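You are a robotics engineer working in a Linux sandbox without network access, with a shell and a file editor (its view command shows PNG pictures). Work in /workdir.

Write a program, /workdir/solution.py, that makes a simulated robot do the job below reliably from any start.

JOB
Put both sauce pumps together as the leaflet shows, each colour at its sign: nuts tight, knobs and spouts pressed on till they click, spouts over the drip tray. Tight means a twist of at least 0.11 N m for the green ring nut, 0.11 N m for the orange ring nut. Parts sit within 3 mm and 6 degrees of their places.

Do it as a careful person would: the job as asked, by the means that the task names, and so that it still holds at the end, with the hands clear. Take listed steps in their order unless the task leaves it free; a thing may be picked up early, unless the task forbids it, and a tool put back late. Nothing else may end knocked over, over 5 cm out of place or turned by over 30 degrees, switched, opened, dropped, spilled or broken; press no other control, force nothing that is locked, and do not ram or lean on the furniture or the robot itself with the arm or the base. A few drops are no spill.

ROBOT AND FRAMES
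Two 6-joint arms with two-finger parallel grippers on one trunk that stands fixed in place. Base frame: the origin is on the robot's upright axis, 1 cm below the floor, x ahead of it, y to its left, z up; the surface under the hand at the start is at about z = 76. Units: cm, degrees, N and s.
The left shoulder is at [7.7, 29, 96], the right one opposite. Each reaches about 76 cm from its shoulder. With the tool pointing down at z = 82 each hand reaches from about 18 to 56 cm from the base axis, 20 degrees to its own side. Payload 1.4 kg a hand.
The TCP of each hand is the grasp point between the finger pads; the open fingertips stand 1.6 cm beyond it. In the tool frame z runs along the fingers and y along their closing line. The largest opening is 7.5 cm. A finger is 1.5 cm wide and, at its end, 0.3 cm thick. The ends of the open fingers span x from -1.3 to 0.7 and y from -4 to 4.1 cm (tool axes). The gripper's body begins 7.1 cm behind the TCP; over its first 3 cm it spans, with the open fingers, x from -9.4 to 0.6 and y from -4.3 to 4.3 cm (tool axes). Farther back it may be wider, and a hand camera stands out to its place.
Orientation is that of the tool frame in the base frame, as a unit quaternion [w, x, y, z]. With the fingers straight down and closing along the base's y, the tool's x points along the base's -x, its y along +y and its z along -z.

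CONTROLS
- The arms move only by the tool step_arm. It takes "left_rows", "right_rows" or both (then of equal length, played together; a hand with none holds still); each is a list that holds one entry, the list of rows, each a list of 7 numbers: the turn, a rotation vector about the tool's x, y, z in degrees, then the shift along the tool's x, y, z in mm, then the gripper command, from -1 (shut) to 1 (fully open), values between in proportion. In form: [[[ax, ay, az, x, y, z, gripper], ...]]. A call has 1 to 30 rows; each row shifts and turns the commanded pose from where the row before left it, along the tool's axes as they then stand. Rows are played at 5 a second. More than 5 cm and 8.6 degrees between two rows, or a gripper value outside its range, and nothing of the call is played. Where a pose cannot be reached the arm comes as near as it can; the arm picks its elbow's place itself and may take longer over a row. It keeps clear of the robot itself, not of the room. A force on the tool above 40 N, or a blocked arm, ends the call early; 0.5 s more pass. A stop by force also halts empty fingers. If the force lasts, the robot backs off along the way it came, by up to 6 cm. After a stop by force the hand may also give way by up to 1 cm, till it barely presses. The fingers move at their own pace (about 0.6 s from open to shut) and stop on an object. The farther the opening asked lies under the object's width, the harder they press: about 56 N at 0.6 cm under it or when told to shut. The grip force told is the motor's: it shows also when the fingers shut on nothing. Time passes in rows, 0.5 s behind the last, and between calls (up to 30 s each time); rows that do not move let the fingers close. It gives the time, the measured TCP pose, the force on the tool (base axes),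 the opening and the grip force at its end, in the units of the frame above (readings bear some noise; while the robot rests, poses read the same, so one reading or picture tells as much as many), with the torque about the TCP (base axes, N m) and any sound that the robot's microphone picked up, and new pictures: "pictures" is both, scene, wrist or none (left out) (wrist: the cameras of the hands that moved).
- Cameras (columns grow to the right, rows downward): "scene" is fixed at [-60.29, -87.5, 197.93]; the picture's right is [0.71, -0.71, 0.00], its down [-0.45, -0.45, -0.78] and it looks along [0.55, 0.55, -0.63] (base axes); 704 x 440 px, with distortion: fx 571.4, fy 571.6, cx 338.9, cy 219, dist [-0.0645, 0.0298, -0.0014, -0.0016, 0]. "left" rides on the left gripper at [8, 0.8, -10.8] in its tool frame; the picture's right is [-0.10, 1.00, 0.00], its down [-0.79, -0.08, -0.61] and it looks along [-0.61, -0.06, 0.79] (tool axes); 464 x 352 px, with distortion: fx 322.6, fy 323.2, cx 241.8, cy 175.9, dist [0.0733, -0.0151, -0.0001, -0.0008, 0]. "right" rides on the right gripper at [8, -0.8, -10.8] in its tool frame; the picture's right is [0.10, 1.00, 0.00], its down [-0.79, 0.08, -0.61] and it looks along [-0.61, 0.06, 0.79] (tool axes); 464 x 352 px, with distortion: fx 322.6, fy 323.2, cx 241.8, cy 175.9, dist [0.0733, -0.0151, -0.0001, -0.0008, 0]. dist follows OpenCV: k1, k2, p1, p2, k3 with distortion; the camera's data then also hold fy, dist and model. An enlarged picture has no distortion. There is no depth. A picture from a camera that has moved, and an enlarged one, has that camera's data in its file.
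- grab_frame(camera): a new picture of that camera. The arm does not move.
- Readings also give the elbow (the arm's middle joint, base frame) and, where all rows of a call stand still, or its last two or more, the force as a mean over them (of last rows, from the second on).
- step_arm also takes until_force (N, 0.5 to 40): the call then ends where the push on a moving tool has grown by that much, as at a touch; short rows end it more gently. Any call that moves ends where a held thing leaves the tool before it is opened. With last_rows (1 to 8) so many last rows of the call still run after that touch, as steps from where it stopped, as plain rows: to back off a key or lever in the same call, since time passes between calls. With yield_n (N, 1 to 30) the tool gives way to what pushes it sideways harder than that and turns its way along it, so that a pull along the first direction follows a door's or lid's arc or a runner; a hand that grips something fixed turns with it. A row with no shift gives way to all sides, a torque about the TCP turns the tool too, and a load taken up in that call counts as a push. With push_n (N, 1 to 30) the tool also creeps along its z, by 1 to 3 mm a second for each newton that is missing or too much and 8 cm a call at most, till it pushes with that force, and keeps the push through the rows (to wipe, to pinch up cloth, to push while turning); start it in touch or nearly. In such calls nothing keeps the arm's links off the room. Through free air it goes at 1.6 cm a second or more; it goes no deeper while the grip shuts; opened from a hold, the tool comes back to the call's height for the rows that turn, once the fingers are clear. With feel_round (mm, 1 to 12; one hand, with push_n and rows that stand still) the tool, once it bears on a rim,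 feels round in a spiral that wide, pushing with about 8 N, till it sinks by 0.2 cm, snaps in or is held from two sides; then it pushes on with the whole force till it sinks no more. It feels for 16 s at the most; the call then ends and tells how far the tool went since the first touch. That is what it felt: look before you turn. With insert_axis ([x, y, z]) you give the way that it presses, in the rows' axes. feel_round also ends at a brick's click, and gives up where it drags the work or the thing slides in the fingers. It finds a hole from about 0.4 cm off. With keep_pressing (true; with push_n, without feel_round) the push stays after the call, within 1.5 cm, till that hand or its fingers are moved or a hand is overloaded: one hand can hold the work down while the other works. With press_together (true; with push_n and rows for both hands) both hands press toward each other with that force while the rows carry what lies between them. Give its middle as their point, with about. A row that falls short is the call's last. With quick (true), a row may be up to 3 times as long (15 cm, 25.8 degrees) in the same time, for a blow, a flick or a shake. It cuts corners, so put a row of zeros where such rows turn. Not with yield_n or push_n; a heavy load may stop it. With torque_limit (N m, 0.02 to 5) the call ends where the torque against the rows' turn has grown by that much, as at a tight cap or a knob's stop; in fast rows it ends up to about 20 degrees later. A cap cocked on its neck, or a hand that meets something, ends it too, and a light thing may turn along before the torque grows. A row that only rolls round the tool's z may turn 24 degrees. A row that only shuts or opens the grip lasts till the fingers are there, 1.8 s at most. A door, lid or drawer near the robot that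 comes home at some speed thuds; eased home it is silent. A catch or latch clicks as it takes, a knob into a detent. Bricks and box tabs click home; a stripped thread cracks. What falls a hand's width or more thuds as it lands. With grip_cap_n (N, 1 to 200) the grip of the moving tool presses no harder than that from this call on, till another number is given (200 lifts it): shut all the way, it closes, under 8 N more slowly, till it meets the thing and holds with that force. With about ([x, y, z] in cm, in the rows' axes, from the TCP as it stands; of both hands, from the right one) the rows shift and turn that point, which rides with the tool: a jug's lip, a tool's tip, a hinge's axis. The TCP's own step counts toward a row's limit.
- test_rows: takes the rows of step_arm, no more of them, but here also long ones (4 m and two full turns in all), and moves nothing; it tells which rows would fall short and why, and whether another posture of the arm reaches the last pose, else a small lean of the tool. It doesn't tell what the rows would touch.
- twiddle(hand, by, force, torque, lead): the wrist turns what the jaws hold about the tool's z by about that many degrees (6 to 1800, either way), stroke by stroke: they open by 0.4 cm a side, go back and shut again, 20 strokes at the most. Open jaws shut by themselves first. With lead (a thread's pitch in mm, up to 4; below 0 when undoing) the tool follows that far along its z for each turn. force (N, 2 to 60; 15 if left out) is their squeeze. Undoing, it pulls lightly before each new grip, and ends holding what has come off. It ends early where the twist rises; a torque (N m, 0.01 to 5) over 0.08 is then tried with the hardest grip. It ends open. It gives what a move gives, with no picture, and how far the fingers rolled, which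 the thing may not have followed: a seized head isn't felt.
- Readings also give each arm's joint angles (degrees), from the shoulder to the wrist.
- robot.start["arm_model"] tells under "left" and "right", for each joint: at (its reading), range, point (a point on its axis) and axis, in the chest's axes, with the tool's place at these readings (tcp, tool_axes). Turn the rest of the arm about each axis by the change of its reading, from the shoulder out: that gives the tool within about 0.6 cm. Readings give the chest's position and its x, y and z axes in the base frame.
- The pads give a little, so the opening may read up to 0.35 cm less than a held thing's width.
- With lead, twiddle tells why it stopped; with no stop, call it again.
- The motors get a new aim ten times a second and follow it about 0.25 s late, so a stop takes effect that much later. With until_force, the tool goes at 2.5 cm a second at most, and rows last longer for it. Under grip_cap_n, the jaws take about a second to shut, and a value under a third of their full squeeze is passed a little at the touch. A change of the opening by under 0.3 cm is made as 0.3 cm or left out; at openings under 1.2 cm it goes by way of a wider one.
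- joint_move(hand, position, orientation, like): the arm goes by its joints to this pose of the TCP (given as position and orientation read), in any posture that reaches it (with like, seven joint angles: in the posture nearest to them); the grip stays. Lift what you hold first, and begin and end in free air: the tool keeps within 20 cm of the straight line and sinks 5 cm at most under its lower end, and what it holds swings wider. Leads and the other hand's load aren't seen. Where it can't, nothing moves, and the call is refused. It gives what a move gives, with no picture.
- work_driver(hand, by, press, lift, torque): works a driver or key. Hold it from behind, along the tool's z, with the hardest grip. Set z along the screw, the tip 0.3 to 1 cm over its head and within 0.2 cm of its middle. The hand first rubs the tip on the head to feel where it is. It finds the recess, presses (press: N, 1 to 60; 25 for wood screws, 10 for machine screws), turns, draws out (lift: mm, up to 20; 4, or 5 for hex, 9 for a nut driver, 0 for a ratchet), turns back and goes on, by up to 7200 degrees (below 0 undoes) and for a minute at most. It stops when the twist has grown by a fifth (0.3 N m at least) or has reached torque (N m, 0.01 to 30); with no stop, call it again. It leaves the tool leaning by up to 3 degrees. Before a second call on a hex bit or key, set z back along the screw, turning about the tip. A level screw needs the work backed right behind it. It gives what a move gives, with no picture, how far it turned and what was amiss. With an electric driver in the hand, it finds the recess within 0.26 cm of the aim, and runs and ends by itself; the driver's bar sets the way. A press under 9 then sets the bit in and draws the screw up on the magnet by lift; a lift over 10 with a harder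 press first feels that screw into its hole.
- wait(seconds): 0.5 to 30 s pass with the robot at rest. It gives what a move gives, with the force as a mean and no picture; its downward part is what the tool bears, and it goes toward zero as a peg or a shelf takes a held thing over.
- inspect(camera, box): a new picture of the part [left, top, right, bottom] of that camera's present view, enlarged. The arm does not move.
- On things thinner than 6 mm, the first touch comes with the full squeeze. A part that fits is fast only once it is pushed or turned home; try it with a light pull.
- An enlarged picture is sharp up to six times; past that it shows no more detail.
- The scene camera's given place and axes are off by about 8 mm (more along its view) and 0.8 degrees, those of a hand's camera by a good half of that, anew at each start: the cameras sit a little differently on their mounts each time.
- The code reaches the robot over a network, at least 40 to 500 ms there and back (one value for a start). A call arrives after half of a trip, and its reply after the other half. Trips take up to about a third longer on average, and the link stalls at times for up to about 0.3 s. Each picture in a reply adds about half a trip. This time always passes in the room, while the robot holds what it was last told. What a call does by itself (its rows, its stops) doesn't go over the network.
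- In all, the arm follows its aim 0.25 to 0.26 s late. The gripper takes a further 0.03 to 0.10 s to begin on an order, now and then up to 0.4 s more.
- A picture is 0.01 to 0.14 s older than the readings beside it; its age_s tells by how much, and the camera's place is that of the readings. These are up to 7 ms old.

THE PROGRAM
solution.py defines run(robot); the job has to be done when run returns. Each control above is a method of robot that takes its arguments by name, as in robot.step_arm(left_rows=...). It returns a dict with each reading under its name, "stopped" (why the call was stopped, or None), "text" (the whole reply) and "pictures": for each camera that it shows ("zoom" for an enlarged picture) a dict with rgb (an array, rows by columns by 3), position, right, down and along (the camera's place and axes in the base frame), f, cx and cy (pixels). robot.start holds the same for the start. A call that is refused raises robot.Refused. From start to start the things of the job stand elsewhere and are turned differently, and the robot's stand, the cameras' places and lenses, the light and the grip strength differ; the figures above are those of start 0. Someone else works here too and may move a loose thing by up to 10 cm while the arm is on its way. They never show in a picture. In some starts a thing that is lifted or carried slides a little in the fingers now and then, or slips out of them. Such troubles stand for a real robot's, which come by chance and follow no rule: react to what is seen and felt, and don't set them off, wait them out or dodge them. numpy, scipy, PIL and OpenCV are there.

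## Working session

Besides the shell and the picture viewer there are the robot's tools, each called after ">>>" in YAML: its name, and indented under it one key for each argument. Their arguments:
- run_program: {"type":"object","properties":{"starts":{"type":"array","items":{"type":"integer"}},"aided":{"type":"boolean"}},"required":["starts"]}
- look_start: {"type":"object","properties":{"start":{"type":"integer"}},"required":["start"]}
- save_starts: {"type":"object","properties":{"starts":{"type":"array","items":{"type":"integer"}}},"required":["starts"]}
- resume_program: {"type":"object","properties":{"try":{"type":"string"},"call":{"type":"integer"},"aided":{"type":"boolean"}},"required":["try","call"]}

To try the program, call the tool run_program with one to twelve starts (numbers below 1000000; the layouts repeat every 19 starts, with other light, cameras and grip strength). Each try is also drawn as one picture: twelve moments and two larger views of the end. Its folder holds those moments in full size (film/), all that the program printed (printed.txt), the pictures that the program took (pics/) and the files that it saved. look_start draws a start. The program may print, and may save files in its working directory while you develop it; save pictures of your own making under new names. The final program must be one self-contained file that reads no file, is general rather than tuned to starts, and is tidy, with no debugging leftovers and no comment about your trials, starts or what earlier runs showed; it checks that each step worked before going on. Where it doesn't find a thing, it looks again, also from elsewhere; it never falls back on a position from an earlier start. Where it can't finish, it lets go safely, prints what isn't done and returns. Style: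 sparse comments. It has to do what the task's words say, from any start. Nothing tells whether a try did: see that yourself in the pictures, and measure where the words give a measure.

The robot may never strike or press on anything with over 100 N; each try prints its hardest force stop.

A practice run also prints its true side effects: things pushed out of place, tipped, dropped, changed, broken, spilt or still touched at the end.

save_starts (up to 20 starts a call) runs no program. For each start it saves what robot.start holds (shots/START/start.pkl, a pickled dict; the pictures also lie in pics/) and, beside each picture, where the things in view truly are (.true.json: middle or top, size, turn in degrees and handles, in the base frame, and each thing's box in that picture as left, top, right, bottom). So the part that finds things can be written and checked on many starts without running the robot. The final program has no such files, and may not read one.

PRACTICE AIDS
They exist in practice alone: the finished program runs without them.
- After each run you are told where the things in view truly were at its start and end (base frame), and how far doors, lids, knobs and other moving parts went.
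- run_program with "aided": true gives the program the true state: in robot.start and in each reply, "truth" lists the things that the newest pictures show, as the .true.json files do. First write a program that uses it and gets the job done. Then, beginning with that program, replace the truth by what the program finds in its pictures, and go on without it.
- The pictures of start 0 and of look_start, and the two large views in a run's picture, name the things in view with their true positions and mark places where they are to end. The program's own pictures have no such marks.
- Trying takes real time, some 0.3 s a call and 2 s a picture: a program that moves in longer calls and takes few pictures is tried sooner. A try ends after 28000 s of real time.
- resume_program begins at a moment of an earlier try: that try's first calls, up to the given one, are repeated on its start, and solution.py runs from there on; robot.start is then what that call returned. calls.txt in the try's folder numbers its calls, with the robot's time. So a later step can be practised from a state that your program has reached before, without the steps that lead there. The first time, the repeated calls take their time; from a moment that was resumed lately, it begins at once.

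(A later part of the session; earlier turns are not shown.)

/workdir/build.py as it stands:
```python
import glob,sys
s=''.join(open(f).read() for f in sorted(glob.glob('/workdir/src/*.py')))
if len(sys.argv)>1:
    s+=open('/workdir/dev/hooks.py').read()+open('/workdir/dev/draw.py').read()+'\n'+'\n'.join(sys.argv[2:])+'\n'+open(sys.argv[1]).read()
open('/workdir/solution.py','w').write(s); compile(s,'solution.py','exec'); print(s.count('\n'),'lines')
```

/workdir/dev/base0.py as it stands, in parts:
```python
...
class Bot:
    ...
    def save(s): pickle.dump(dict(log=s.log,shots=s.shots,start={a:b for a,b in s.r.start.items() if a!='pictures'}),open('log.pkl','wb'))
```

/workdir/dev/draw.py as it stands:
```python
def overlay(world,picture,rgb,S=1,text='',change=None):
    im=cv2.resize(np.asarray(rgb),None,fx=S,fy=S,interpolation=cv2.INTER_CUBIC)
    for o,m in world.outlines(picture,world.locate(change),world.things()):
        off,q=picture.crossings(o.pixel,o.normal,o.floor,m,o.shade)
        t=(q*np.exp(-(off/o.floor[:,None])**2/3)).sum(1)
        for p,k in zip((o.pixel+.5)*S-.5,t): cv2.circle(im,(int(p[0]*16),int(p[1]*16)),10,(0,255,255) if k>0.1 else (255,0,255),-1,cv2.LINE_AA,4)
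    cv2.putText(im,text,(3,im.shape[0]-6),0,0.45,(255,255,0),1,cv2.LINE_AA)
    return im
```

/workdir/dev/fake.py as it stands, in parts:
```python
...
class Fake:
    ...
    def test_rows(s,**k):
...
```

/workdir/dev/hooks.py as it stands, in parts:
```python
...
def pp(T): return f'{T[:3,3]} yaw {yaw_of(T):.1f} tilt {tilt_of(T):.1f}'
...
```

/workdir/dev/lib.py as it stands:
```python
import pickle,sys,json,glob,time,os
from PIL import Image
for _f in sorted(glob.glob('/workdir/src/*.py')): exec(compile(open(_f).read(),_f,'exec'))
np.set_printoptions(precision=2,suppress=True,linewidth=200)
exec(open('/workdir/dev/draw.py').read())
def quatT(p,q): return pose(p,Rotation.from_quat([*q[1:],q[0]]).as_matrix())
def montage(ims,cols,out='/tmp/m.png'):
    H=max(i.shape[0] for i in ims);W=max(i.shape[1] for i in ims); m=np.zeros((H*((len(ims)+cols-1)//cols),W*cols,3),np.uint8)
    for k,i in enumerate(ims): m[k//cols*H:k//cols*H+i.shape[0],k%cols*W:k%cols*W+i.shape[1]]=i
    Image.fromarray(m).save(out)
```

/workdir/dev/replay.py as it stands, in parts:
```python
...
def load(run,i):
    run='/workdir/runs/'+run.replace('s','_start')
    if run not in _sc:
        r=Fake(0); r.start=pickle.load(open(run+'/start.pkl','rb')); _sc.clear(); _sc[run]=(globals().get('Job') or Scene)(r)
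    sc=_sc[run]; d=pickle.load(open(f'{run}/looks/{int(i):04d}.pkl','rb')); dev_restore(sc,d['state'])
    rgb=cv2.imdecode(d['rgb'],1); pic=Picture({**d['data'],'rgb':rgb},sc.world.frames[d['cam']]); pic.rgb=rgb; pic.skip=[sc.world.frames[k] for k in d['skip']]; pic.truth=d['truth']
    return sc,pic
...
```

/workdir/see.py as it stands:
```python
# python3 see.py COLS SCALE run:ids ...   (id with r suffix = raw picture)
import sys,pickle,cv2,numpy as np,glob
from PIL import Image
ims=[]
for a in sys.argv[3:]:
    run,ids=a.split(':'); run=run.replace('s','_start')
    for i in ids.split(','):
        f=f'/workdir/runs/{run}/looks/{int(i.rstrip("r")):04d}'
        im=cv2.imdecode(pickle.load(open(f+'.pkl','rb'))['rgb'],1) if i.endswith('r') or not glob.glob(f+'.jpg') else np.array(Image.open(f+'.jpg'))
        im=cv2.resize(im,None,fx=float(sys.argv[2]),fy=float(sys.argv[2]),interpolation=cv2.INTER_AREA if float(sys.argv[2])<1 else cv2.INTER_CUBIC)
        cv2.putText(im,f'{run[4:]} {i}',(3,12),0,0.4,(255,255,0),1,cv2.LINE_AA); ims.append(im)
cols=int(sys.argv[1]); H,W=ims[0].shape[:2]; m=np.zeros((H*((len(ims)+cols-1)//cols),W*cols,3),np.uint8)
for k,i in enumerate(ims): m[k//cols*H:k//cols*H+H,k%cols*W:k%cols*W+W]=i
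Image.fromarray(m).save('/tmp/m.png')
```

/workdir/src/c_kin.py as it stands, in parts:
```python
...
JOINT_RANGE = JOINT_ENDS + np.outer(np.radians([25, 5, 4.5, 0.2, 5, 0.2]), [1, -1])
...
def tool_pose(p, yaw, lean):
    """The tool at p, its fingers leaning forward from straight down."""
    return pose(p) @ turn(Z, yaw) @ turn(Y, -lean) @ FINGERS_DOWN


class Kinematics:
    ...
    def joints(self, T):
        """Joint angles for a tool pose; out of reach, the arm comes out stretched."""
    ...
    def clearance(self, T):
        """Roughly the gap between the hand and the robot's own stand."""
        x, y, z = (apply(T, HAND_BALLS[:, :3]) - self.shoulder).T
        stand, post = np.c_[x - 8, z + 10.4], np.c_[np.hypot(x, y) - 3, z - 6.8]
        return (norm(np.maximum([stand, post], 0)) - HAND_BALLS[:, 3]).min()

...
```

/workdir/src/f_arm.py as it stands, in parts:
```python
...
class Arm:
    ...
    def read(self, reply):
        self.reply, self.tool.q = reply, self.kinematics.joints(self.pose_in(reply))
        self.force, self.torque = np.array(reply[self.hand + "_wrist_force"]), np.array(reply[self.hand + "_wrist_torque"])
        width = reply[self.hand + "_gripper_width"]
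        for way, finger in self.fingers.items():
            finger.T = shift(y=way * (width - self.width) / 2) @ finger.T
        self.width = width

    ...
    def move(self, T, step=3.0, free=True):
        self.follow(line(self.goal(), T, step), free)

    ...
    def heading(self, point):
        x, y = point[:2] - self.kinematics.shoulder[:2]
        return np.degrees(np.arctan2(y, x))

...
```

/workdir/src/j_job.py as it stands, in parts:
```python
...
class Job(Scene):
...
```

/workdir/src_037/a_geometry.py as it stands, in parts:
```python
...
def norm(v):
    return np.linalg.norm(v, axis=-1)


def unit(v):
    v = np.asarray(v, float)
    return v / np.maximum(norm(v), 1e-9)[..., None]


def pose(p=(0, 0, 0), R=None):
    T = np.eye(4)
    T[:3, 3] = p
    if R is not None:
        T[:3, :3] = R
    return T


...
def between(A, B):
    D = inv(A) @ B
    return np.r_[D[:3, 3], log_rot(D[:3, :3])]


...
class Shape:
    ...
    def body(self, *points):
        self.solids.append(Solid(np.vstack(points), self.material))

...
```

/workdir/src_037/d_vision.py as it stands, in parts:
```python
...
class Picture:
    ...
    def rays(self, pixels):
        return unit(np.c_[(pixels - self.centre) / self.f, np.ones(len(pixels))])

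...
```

```bash
cd /workdir; awk '/^== green ball/{p=1} p' runs/042_start41/printed.txt | grep -v "test_rows" | cut -c1-200 | head -70; awk '/^== green ball/{p=1} p' runs/042_start41/printed.txt | grep -c test_rows; grep "ball" runs/042_start41/printed.txt | head -12 | cut -c1-200
```

```text
== green ball @call 292 t=552 real=606
  to_seat[335] green ball left cost 96 lean 0 pad [0.  0.  1.7] goal [43.94 23.48 86.96] yaw -12.1 tilt 0.1
  travel[336] right to [ 28. -34. 102.] err [-0.26  0.17  0.1 ] q [-12. -12.  14.  79.   4. -13.]
  move[338] left err [-0.11  0.04  0.03] F [ 0.7  0.5 -0.8] M [ 0.05  0.07 -0.03]
  travel[338] left to [23.07 28.76 80.91] err [-0.11  0.04  0.03] q [-14.   1.  56.  33.  -1.  34.]
   look 339 l x2.3 lfing:77 lfing:79 gtray:77 gball:77
  sees[339] green ball True 0.73 [23.04 28.77 75.04] yaw 0.1 tilt 0.0
  settle[340] err [-0.06  0.04 -0.28] F [-0.5 -0.8  0.3]
   look 341 l x2.1 lfing:75 lfing:79 gtray:78 gball:76
  sees[341] green ball True 0.72 [23.04 28.76 75.07] yaw 0.1 tilt 0.0
  grip[343] left (0, 15) width 0.0 F [0.5 0.6 1.3] grip 0.1
Trouble: the left hand missed the green ball.
  grip[344] left (2.4,) width 2.39 F [-0.8  0.1  1.5] grip 0.1
  move[345] left err [ 0.18  0.12 -0.02] F [ 0.5  0.  -1.2] M [-0.03 -0.01  0.  ]
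  move[346] right err [-0.21 -0.01 -0.07] F [-0.5  0.3 -1.1] M [ 0.   -0.02 -0.01]
  to_seat[379] green ball left cost 100 lean 20 pad [-0.   -0.04  1.59] goal [43.94 23.47 87.01] yaw 77.9 tilt 0.1
  travel[381] left to [23.04 29.07 80.9 ] err [-0.2  -0.19  0.07] q [  1.  -9.  63.  36. -22.  93.]
  sees[382] green ball False 0.00 [23.04 28.76 75.07] yaw 0.1 tilt 0.0
  travel[383] left to [24.23 38.22 99.57] err [0.13 0.07 0.01] q [ 23. -11.  20.  76.  -2.   3.]
   look 384 l x1.0 lfing:80 lfing:78 stat:56 gtray:78 gjar:43 glid:71 gbarr:68 gpist:71 gnut:76 gknob:78 gspou:42 ojar:26
  travel[385] left to [21.35 27.44 97.34] err [-0.01  0.13 -0.09] q [-12.  -2.  23.  84.  -0.   3.]
   look 386 l x1.0 lfing:75 lfing:74 stat:60 gtray:75 gjar:34 glid:75 gspri:72 gpist:67 gnut:68 gcoll:73 gknob:76 otray:70 ojar:20 oball:40 ospri:47 opist:63
   look 387 l x4.9 gtray:78 gball:78
  finds[387] green ball True 0.73 0.73 [20.98 29.49 75.14] yaw -0.0 tilt 0.0
  travel[388] left to [23.06 29.84 89.47] err [ 0.1  -0.26  0.12] q [-3. 10. 30. 70. -1.  2.]
   look 389 l x1.0 lfing:78 lfing:76 stat:56 gtray:77 gspri:77 gpist:62 gcoll:81 gknob:72 otray:76
   look 390 l x4.3 gtray:78 gball:75
  finds[390] green ball True 0.69 0.69 [21.   29.48 75.12] yaw -0.0 tilt 0.0
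Trouble: the green ball was not where it had been.
  move[391] left err [ 0.05 -0.02 -0.04] F [ 1.4 -0.4 -0.2] M [-0.02  0.02  0.  ]
  move[392] right err [-0.22 -0.01 -0.06] F [-0.4  0.7 -1.6] M [ 0.    0.02 -0.03]
  to_seat[412] green ball right cost 108 lean 50 pad [0.   0.09 1.17] goal [43.94 23.51 87.03] yaw -42.1 tilt 0.1
  travel[413] left to [ 28.    43.14 102.  ] err [ 0.11  0.18 -0.09] q [29. -4.  8. 75. -8. 31.]
  travel[415] right to [21.   28.81 80.65] err [ 0.09 -0.4  -0.46] q [ 71.  54. -12.   3.  14. -15.]
   look 416 r x1.9 rfing:78 rfing:78 gtray:77 gball:65 gspri:61 gpist:64 gnut:60 gknob:40 gspou:61
  sees[416] green ball True 0.46 [20.97 29.48 75.24] yaw -0.0 tilt 0.0
  settle[417] err [-0.01  0.19  0.11] F [ 0.2 -0.1  0.4]
  sees[418] green ball False 0.36 [20.97 29.48 75.24] yaw -0.0 tilt 0.0
  travel[419] right to [ 28. -34. 102.] err [ 0.11  0.11 -0.03] q [-11. -11.  14.  79.   3. -12.]
  travel[420] left to [24.2  38.17 99.62] err [-0.15  0.05 -0.04] q [ 23. -10.  20.  76.  -1.   3.]
   look 421 l x1.0 lfing:81 lfing:81 stat:56 gtray:80 gjar:44 glid:71 gbarr:68 gpist:71 gnut:82 gknob:77 gspou:43 ojar:42
  travel[422] left to [ 28.    43.14 102.  ] err [ 0.24 -0.07 -0.03] q [29. -4.  8. 75. -8. 31.]
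  travel[423] right to [21.7  16.89 92.58] err [-0.39 -0.45  0.  ] q [ 69.  38. -23.  57.  13. -29.]
   look 424 r x1.0 rfing:74 rfing:75 stat:51 gtray:69 gjar:55 glid:72 gspri:58 gpist:45 gnut:70 gcoll:61 gknob:73 gspou:34
   look 425 r x4.9 gtray:67 gball:70
  finds[425] green ball True 0.63 0.63 [20.86 29.49 75.26] yaw -0.0 tilt 0.0
  travel[426] right to [22.45 19.24 90.5 ] err [0.29 0.21 0.13] q [ 69.  54. -49.  69.  10. -28.]
   look 427 r x1.0 rfing:66 rfing:67 stat:51 gtray:75 gjar:58 glid:62 gspri:55 gnut:70 gcoll:60 gknob:78 gspou:56
   look 428 r x4.9 gtray:64 gball:68
  finds[428] green ball True 0.61 0.61 [20.86 29.56 75.22] yaw -0.0 tilt 0.0
Trouble: the green ball was not where it had been.
  move[429] left err [ 0.16  0.04 -0.01] F [-0.4 -1.2 -1.2] M [ 0.   -0.01  0.01]
  move[430] right err [ 0.14  0.11 -0.12] F [-0.2 -0.4  0.8] M [0.04 0.01 0.01]
  to_seat[447] green ball left cost 97 lean 10 pad [ 0.02 -0.01  1.58] goal [43.96 23.51 87.05] yaw 17.9 tilt 0.1
  travel[448] right to [ 28. -34. 102.] err [-0.28  0.02 -0.07] q [-12. -12.  14.  79.   5. -14.]
  move[452] left err [-0.03 -0.01  0.01] F [-0.4 -0.5  1. ] M [ 0.02  0.02 -0.02]
  travel[452] left to [20.72 29.64 81.09] err [-0.03 -0.01  0.01] q [ -6. -14.  68.  28.  -5.  27.]
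  sees[453] green ball False 0.00 [20.86 29.56 75.22] yaw -0.0 tilt 0.0
  travel[454] left to [24.21 38.17 99.62] err [-0.19  0.05 -0.11] q [ 23. -11.  20.  76.  -1.   3.]
   look 455 l x1.0 lfing:81 lfing:81 stat:57 gtray:81 gjar:40 glid:70 gbarr:68 gpist:73 gnut:81 gknob:77 gspou:43 ojar:36
  travel[456] left to [20.55 28.26 97.86] err [-0.17 -0.08  0.25] q [  7.  -8.  26.  85.  -8. -25.]
   look 457 l x1.0 lfing:81 lfing:59 stat:56 gtray:59 gjar:40 glid:64 gspri:54 gpist:69 gnut:76 gcoll:67 otray:83 ojar:39 olid:49 obarr:72
   look 458 l x4.9 gtray:75 gball:76
  finds[458] green ball True 0.69 0.69 [20.96 29.51 75.22] yaw -0.0 tilt 0.0
  travel[459] left to [20.92 30.05 89.69] err [ 0.26  0.11 -0.2 ] q [-11.  -5.  42.  63.   3.  23.]
   look 460 l x1.0 lfing:63 lfing:80 stat:52 gtray:76 gspri:76 gpist:76 gknob:81 otray:74
   look 461 l x4.3 gtray:76 gball:70
  finds[461] green ball True 0.66 0.66 [20.95 29.48 75.32] yaw -0.0 tilt 0.0
Trouble: the green ball was not where it had been.
  move[462] left err [ 0.19  0.01 -0.08] F [ 1.7  0.1 -0.4] M [0.   0.04 0.02]
390
  finds[42] green ball False 0.00 0.23 [33.59 19.51 76.36] yaw -0.0 tilt 0.0
  finds[43] green ball False 0.00 0.00 [21.56 31.63 75.38] yaw 6.9 tilt 0.0
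  finds[46] green ball False 0.00 0.00 [21.52 31.46 75.36] yaw 6.9 tilt 0.0
  finds[47] green ball False 0.00 0.30 [33.53 19.33 76.35] yaw -0.0 tilt 0.0
  finds[48] green ball False 0.00 0.27 [33.58 18.13 76.35] yaw -0.0 tilt 0.0
  finds[51] green ball False 0.00 0.42 [22.83 28.69 75.36] yaw 0.0 tilt 0.0
   look 54 l x4.9 lfing:74 gtray:79 gball:68
  finds[54] green ball True 0.50 0.50 [23.2  28.84 75.36] yaw 0.0 tilt 0.0
   look 57 l x4.9 gtray:76 gball:72
  finds[57] green ball True 0.66 0.66 [23.18 28.86 75.41] yaw 0.0 tilt 0.0
  finds[61] orange ball False 0.00 0.22 [30.03 14.94 76.37] yaw -0.0 tilt 0.0
  finds[62] orange ball False 0.00 0.00 [25.06  1.08 75.35] yaw 7.2 tilt 0.0
```

```bash
cd /workdir && python3 see.py 3 0.9 042s41:339,341,386,389,416,418 && cat src/b_shapes.py | sed -n '/def tray_shape/,/^def [a-z]*_shape(.*side\|^def st/p' | head -40; sed -n '/def hand_shape/,$p' src/b_shapes.py; sed -n '/def finger_shape/,/^def h/p' src/b_shapes.py; sed -n '/    def gap/,/^$/p;/    def floor/,/^$/p' src/e_world.py
```

```text
def tray_shape(side):
    s = Shape(BROWN, 0.6)
    for x, y, r, z in ((0, -6.8, 2.0, 1.2), (0, 0, 1.6, 1.0), (2.5, 10.4, 1.01, 2.4), (-9, -7.3, 1.02, 0.3)):
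        s.cylinder(r, 0, z, x, side * y, z > 0.5)
        s.circle(r, z, x, side * y)
    outline = -14.0, 20.75, *sorted([-11.25 * side, 13.67 * side])
    s.slack = 0.1
    s.floor(*outline, -0.5, 0)
    s.walls(*outline, 0, 0.85, 0.4)
    s.frame(*outline, 0.85, 2)
    s.frame(*outline, -0.4, 2)
    return s


def jar_shape(colour):
    s = Shape(GREY, 0.25)
    s.walls(-6, 6, -2.8, 2.8, 0, 8.5, 0.3, 0.2)
    s.box(-5.8, 5.8, -2.6, 2.6, 0, 8.3)
    for foot in corners(-5.72, 5.72, -2.52, 2.52, 0):
        s.limbs(s.spread(foot, foot + 8.5 * Z, 0.4), Z, 0.28)
    s.shade = 1
    s.frame(-6, 6, -2.8, 2.8, 8.5, 0.4)
    s.shade = -1
    s.frame(-5.7, 5.7, -2.5, 2.5, 8.5, 0.3)
    s.shade, s.slack = 0, 0.06
    s.frame(-6, 6, -2.8, 2.8, 0.12, 0.5)
    return s


def lid_shape(colour):
    s = Shape(colour)
    plate = -6.1, 6.1, -2.9, 2.9
    s.floor(*plate, 0.72, 1.5)
    s.box(-5.5, 5.5, -2.3, 2.3, 0, 0.72)
    s.frame(*plate, 0.72)
    s.frame(*plate, 1.5)
    s.posts(*plate, 0.72, 1.5)
    s.hole(1.56, 1.5, HOLE_X)
    for x in (HOLE_X - 2.4, HOLE_X + 2.1):
        s.box(x, x + 0.3, -2, 2, 1.5, 1.9)
def hand_shape():
    s = Shape()
    s.fringe = 0.5
    s.box(-9.4, 0.8, -4.3, 4.3, -8.2, -6.2)
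    s.cylinder(3.0, -15, -8.2, -4.4, outline=False)
    s.box(-2, 8, -1.8, 1.8, -13, -11.4)
    s.body(ring(1.6, -2, 8, 8.8, -11.6)[:, [0, 2, 1]], ring(1.6, 2, 8, 8.8, -11.6)[:, [0, 2, 1]])
    s.cylinder(7.0, -20, -14.5, -4.4, outline=False)
    return s
def finger_shape(side):
    def section(x0, x1, thick, z):
        return corners(x0, x1, 0, side * thick, z)

    s = Shape()
    s.body(section(-0.75, 0.65, 0.3, 1.6), section(-4.1, 0.8, 0.8, -2.1))
    s.body(section(-4.1, 0.8, 0.8, -2.1), section(-7.2, 0.9, 1.8, -4.7))
    s.body(section(-7.2, 0.9, 1.8, -4.7), section(-9.3, 0.9, 2.1, -5.4), section(-9.3, 0.9, 2.4, -6.4))
    s.shade, s.fringe = -side, 0.3
    outline = np.array([[0.76, 0.64, -1.1], [0.65, 0.26, 1.6], [0.65, 0, 1.6], [-0.75, 0, 1.6], [-2.4, 0.05, -0.2]])
    for a, b in zip(outline * [1, side, 1], outline[1:] * [1, side, 1]):
        s.line(a, b, 0.1)
    return s


def hand_shape():
    def floor(self, xy):
        """The points on which a thing would stand at these places."""
        points = np.c_[xy, np.full(len(xy), self.table.T[2, 3])]
        for thing in self.things():
            for low, high, height in thing.shape.floors:
                local = apply(inv(thing.pose()), points)[:, :2]
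                points[:, 2] = np.maximum(points[:, 2], ((local > low) & (local < high)).all(1) * (thing.pose()[2, 3] + height))
        return points

    def gap(self, points, things):
        """How near the points come to any of the things; below zero, how deep into one."""
        centre, least = points.mean(0), 3.0
        reach = norm(points - centre).max() + least
        for thing in things:
            to_thing = inv(thing.pose())
            local, middle = apply(to_thing, points), apply(to_thing, centre)
            for solid in thing.shape.solids:
                if norm(middle - solid.centre) < solid.radius + reach:
                    least = min(least, solid.distance(local).min())
        return least
```

View /tmp/m.png

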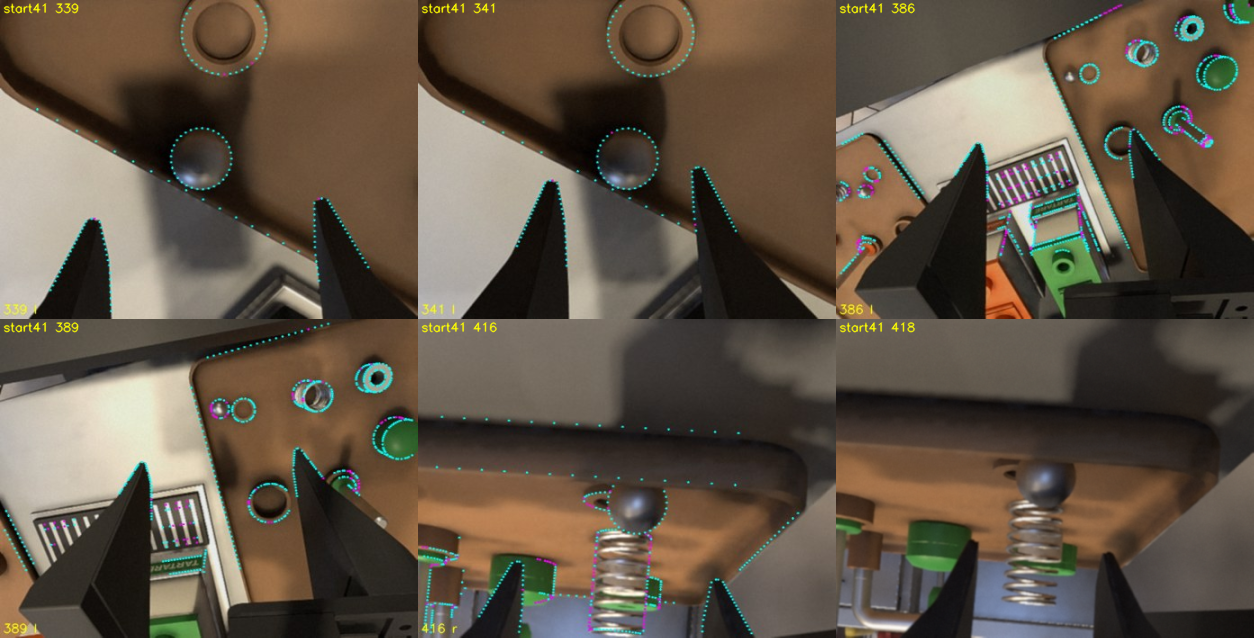

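```bash
cd /workdir && python3 see.py 3 0.9 042s41:453,457r,460r,384r,424r,427r; ls -d runs/*_start22 runs/*_start3; for d in runs/*_start22 runs/*_start3; do grep "^==" $d/printed.txt | tail -1; done
```

```text
runs/007_start3
runs/026_start3
runs/027_start22
runs/028_start22
== green barrel @call 187 t=352 real=375
== end @call 255 t=517 real=603
```

View /tmp/m.png

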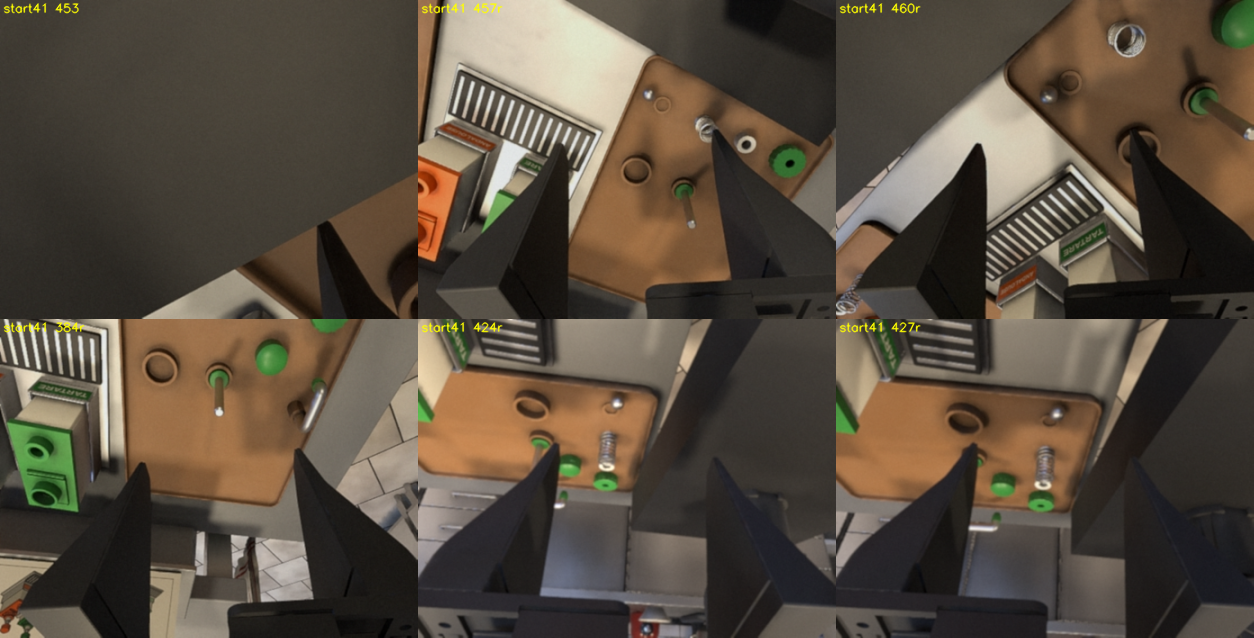

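```bash
cd /workdir && cat > /tmp/b3.py <<'E'
exec(open('/workdir/dev/replay.py').read())
def ray(i,px):
    sc,pic=load('042s41',i); C=pic.camera.pose(); return C[:3,3],unit(C[:3,:3]@pic.rays(np.array([px],float))[0])
R=[ray(457,(454,160)),ray(424,(239,234)),ray(427,(262,261))]
A=sum(np.eye(3)-np.outer(d,d) for o,d in R); b=sum((np.eye(3)-np.outer(d,d))@o for o,d in R); p=np.linalg.solve(A,b); print(p,[norm(np.cross(p-o,d)) for o,d in R])
for i,px in ((453,(161,352)),(453,(463,192)),(457,(160,0)),(460,(0,270)),(460,(270,0)),(424,(400,0)),(427,(440,0))):
    o,d=ray(i,px); print(i,o,[o+d*(z-o[2])/d[2] for z in (84,86,88)])
sc,_=load('042s41',453); print([ (p.name,p.pose()[:3,3]) for p in sc.parts[8:16]], pp(sc.station.pose()))
E
python3 /tmp/b3.py; cat > dev/x_body.py <<'E'
def run(robot):
    sc=Job(robot); rng=np.random.default_rng(int(1000*abs(robot.start['left_position'][1]))); out=[]
    for arm in sc.arms:
        arm.move(tool_pose((34, arm.side * 30, 100), 0, 12))
    for arm in sc.arms:
        n=0
        while n<(900 if arm.side>0 else 300):
            p=np.array([rng.uniform(17,28),arm.side*rng.uniform(-5,58),rng.choice([rng.uniform(74,79),rng.uniform(74,100)])])
            T=tool_pose(p,arm.heading(p)+rng.uniform(-115,115),rng.uniform(-25,45))
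            q=arm.kinematics.joints(T)
            if np.minimum(q - JOINT_RANGE[:, 0], JOINT_RANGE[:, 1] - q).min()<0.02 or not -2<arm.kinematics.clearance(T)<4: continue
            d=between(arm.command,T); n+=1
            r=robot.test_rows(**{arm.hand+'_rows':[[np.r_[np.degrees(d[3:]),10*d[:3],1].tolist()]]})
            out.append((arm.hand,T,r['text']))
    pickle.dump(out,open('body.pkl','wb')); print(' '*3000)
E
python3 build.py dev/x_body.py
```

```text
[15.27 44.01 85.82] [np.float64(0.288516334239511), np.float64(0.09792414132945176), np.float64(0.2680383233331801)]
453 [11.91 35.57 90.39] [array([17.7 , 30.42, 84.  ]), array([15.89, 32.03, 86.  ]), array([14.08, 33.64, 88.  ])]
453 [11.91 35.57 90.39] [array([17.59, 34.83, 84.  ]), array([15.81, 35.06, 86.  ]), array([14.04, 35.29, 88.  ])]
457 [ 15.28  25.59 110.97] [array([16.41, 18.49, 84.  ]), array([16.33, 19.02, 86.  ]), array([16.25, 19.54, 88.  ])]
460 [ 15.7   34.39 101.85] [array([18.39,  9.96, 84.  ]), array([18.09, 12.7 , 86.  ]), array([17.79, 15.44, 88.  ])]
460 [ 15.7   34.39 101.85] [array([16.24, 35.35, 84.  ]), array([16.18, 35.24, 86.  ]), array([16.12, 35.13, 88.  ])]
424 [23.89  4.49 98.96] [array([14.89, 12.61, 84.  ]), array([16.09, 11.53, 86.  ]), array([17.3 , 10.44, 88.  ])]
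427 [24.85  7.98 98.03] [array([15.62, 14.07, 84.  ]), array([16.94, 13.2 , 86.  ]), array([18.25, 12.34, 88.  ])]
[('green spring', array([20.72, 37.05, 75.21])), ('orange spring', array([25.72, -4.09, 75.23])), ('green piston', array([29.52, 39.88, 75.24])), ('orange piston', array([34.87, -4.84, 75.26])), ('green nut', array([19.41, 48.47, 75.2 ])), ('orange nut', array([ 27.06, -15.55,  75.19])), ('green collar', array([20.12, 42.48, 75.21])), ('orange collar', array([26.37, -9.58, 75.2 ]))] [38.51 18.27 74.7 ] yaw 3.2 tilt 0.0
2183 lines
```

>>> run_program:
  starts: [5,24]
  aided: true

```text
start 5: the program ran to its end; ended at 473 s after 1202 calls; force stops 0; side effects: none; picture: runs/043_start5/film.png
truly, at the start (base frame, cm): sauce station middle [55.3, -2.0, 76.6], turned -95.0 degrees; sauce jar middle [65.3, 14.9, 79.0], turned -96.0 degrees; green jar lid middle [66.5, 25.3, 76.2], turned -96.0 degrees; green pump barrel middle [47.1, 13.3, 79.6], turned 31.0 degrees; valve ball middle [59.9, 10.3, 75.6], turned 86.0 degrees; pump spring middle [44.8, 20.1, 76.8], turned -96.0 degrees; green piston middle [53.9, 21.0, 79.0], turned -96.0 degrees; portion collar middle [45.4, 25.6, 75.6], turned -96.0 degrees; sauce jar middle [63.1, -20.5, 79.0], turned -95.0 degrees; orange jar lid middle [62.1, -30.9, 76.2], turned -95.0 degrees; orange pump barrel middle [51.3, -17.4, 79.6], turned -95.0 degrees; valve ball middle [42.4, -16.0, 75.6], turned -95.0 degrees; pump spring middle [41.9, -21.5, 76.8], turned -95.0 degrees; orange piston middle [50.7, -24.1, 79.0], turned -95.0 degrees; portion collar middle [41.4, -27.0, 75.6], turned -95.0 degrees; green ring nut middle [46.0, 31.6, 75.6], turned -96.0 degrees
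truly, at the end (base frame, cm): sauce station middle [55.3, -2.0, 76.6], turned -95.0 degrees; sauce jar middle [65.3, 14.9, 79.0], turned -96.0 degrees; green jar lid middle [66.5, 25.3, 76.2], turned -96.0 degrees; green pump barrel middle [47.1, 13.3, 79.6], turned 31.0 degrees; pump spring middle [44.8, 20.1, 76.8], turned -96.0 degrees; green piston middle [53.9, 21.0, 79.0], turned -96.0 degrees; portion collar middle [45.4, 25.6, 75.6], turned -96.0 degrees; sauce jar middle [63.1, -20.5, 79.0], turned -95.0 degrees; orange jar lid middle [62.1, -30.9, 76.2], turned -95.0 degrees; orange pump barrel middle [51.3, -17.4, 79.6], turned -95.0 degrees; valve ball middle [42.4, -16.0, 75.6], turned -95.0 degrees; pump spring middle [41.9, -21.5, 76.8], turned -95.0 degrees; orange piston middle [50.7, -24.1, 79.0], turned -95.0 degrees; portion collar middle [41.4, -27.0, 75.6], turned -95.0 degrees; green ring nut middle [46.0, 31.6, 75.6], turned -96.0 degrees; green pump knob middle [51.0, 26.5, 76.0], turned -96.0 degrees

start 24: the program ran to its end; ended at 130 s after 1202 calls; force stops 0; side effects: none; picture: runs/043_start24/film.png
truly, at the start (base frame, cm): sauce station middle [55.3, -2.0, 77.5], turned -95.0 degrees; sauce jar middle [65.3, 14.9, 79.9], turned -96.0 degrees; green jar lid middle [66.5, 25.3, 77.1], turned -96.0 degrees; green pump barrel middle [47.1, 13.3, 80.5], turned 31.0 degrees; valve ball middle [59.9, 10.3, 76.5], turned 86.0 degrees; pump spring middle [44.8, 20.1, 77.7], turned -96.0 degrees; green piston middle [53.9, 21.0, 79.9], turned -96.0 degrees; portion collar middle [45.4, 25.6, 76.5], turned -96.0 degrees; sauce jar middle [63.1, -20.5, 79.9], turned -95.0 degrees; orange jar lid middle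 [62.1, -30.9, 77.1], turned -95.0 degrees; orange pump barrel middle [51.3, -17.4, 80.5], turned -95.0 degrees; valve ball middle [42.4, -16.0, 76.5], turned -95.0 degrees; pump spring middle [41.9, -21.5, 77.7], turned -95.0 degrees; orange piston middle [50.7, -24.1, 79.9], turned -95.0 degrees; portion collar middle [41.4, -27.0, 76.5], turned -95.0 degrees; green ring nut middle [46.0, 31.6, 76.5], turned -96.0 degrees
truly, at the end (base frame, cm): sauce station middle [55.3, -2.0, 77.5], turned -95.0 degrees; sauce jar middle [65.3, 14.9, 79.9], turned -96.0 degrees; green jar lid middle [66.5, 25.3, 77.1], turned -96.0 degrees; green pump barrel middle [47.1, 13.3, 80.5], turned 31.0 degrees; valve ball middle [59.9, 10.3, 76.5], turned 86.0 degrees; pump spring middle [44.8, 20.1, 77.7], turned -96.0 degrees; green piston middle [53.9, 21.0, 79.9], turned -96.0 degrees; sauce jar middle [63.1, -20.5, 79.9], turned -95.0 degrees; orange jar lid middle [62.1, -30.9, 77.1], turned -95.0 degrees; orange pump barrel middle [51.3, -17.4, 80.5], turned -95.0 degrees; valve ball middle [42.4, -16.0, 76.5], turned -95.0 degrees; pump spring middle [41.9, -21.5, 77.7], turned -95.0 degrees; orange piston middle [50.7, -24.1, 79.9], turned -95.0 degrees; portion collar middle [41.4, -27.0, 76.5], turned -95.0 degrees; green ring nut middle [46.0, 31.6, 76.5], turned -96.0 degrees; green pump knob middle [51.0, 26.5, 76.9], turned -96.0 degrees
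```

```bash
cd /workdir && cat > /tmp/b4.py <<'E'
exec(open('/workdir/dev/lib.py').read())
from scipy.optimize import least_squares
D=sum((pickle.load(open(f,'rb')) for f in ['runs/018_start0/body.pkl']+glob.glob('runs/043_start*/body.pkl')),[])
D=[d for d in D if 'in reach' in d[2] or ("body" in d[2] and 'no clear' in d[2])]
Ts=np.array([T for h,T,t in D]); bad=np.array(["body" in t for h,T,t in D]); side=np.array([1 if h=='left' else -1 for h,T,t in D]); print(len(D),bad.sum())
def sd(P):
    q=np.stack([P[...,0]-16,np.abs(P[...,1])-44,P[...,2]-86],-1); return np.linalg.norm(np.maximum(q,0),axis=-1)+np.minimum(q.max(-1),0)
def gaps(v):
    B=v[2:].reshape(-1,4); B=np.r_[B,B*[1,-1,1,1]]
    P=np.einsum('nij,kj->nki',Ts[:,:3,:3],B[:,:3])+Ts[:,None,:3,3]
    q=np.stack([np.hypot(P[...,0]-6,np.abs(P[...,1])-30)-v[0],P[...,2]-v[1]],-1); post=np.linalg.norm(np.maximum(q,0),axis=-1)+np.minimum(q.max(-1),0)
    return sd(P)-B[:,3],post-B[:,3]
def gap(v): return np.minimum(*gaps(v)).min(1)
def res(v,v0): return np.r_[np.sqrt(np.logaddexp(0,np.where(bad,1,-1)*gap(v)/0.15)),0.03*(v-v0)]
if __name__=='__main__':
  rng=np.random.default_rng(int(sys.argv[1])); best=None
  for it in range(5):
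    v0=np.r_[4,102,np.ravel([(8.8,0.8,-11.6,2),(0,3.7,0,1),(-7.5,4,-6.5,2),(-0.9,3.9,-6,2),(-4.4,0.1,-17,4),(-4.4,0.1,-24,4)])]; v0=v0+rng.normal(0,.7,len(v0))
    r=least_squares(res,v0,args=(v0,),max_nfev=60); g=gap(r.x); print(round(r.cost,1),((g<0)!=bad).sum())
    if best is None or r.cost<best.cost: best=r
  v=best.x; print(v[:2],'\n',v[2:].reshape(-1,4)); g=gap(v); a,b=gaps(v); K=len(v[2:])//4
  print('active',np.bincount(np.c_[a,b].argmin(1)[np.abs(g)<1]%K+K*(np.c_[a,b].argmin(1)[np.abs(g)<1]>=2*K)))
  for lo in np.arange(-2,3,0.5):
    m=(g>=lo)&(g<lo+.5); print(lo,m.sum(),bad[m].sum())
  print('>3',bad[g>3].sum(),'<-2',(~bad[g<-2]).sum()); np.save(f'/tmp/v{sys.argv[1]}.npy',v)
E
time (OMP_NUM_THREADS=1 python3 /tmp/b4.py 0 > /tmp/o0 & OMP_NUM_THREADS=1 python3 /tmp/b4.py 1 > /tmp/o1; wait); cat /tmp/o0 /tmp/o1
```

```text
3381 1208
175.0 129
175.7 125
171.6 124
175.9 130
174.3 129
[  5.23 101.64] 
 [[  8.17   0.   -12.69   2.02]
 [ -0.96   3.47  -1.01   2.02]
 [ -7.78   3.46  -7.23   3.23]
 [ -0.87   4.45  -5.57   2.47]
 [ -1.4   -0.02 -17.57   4.44]
 [ -4.66  -3.02 -24.22   5.3 ]]
active [232 132 126 241   0   0  53   0   3  19   4   6]
-2.0 172 172
-1.5 204 204
-1.0 182 175
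-0.5 205 150
0.0 233 49
0.5 196 11
1.0 226 1
1.5 210 1
2.0 192 0
2.5 134 0
>3 0 <-2 0
3381 1208
178.2 126
231.0 166
169.3 125
177.3 129
180.4 125
[  5.28 101.35] 
 [[  8.25  -0.   -12.64   1.98]
 [ -0.99   3.45  -1.18   2.09]
 [ -7.77   3.33  -7.32   3.36]
 [ -0.7    4.74  -5.92   2.16]
 [ -0.65   0.53 -18.75   4.33]
 [ -4.22   0.73 -24.24   2.96]]
active [232 148 125 230   4   0  50   0   4  17   7]
-2.0 178 178
-1.5 195 195
-1.0 181 175
-0.5 205 151
0.0 236 53
0.5 195 10
1.0 216 1
1.5 215 1
2.0 193 0
2.5 138 0
>3 0 <-2 0
real	0m57.579s
user	1m28.246s
sys	0m10.414s
```

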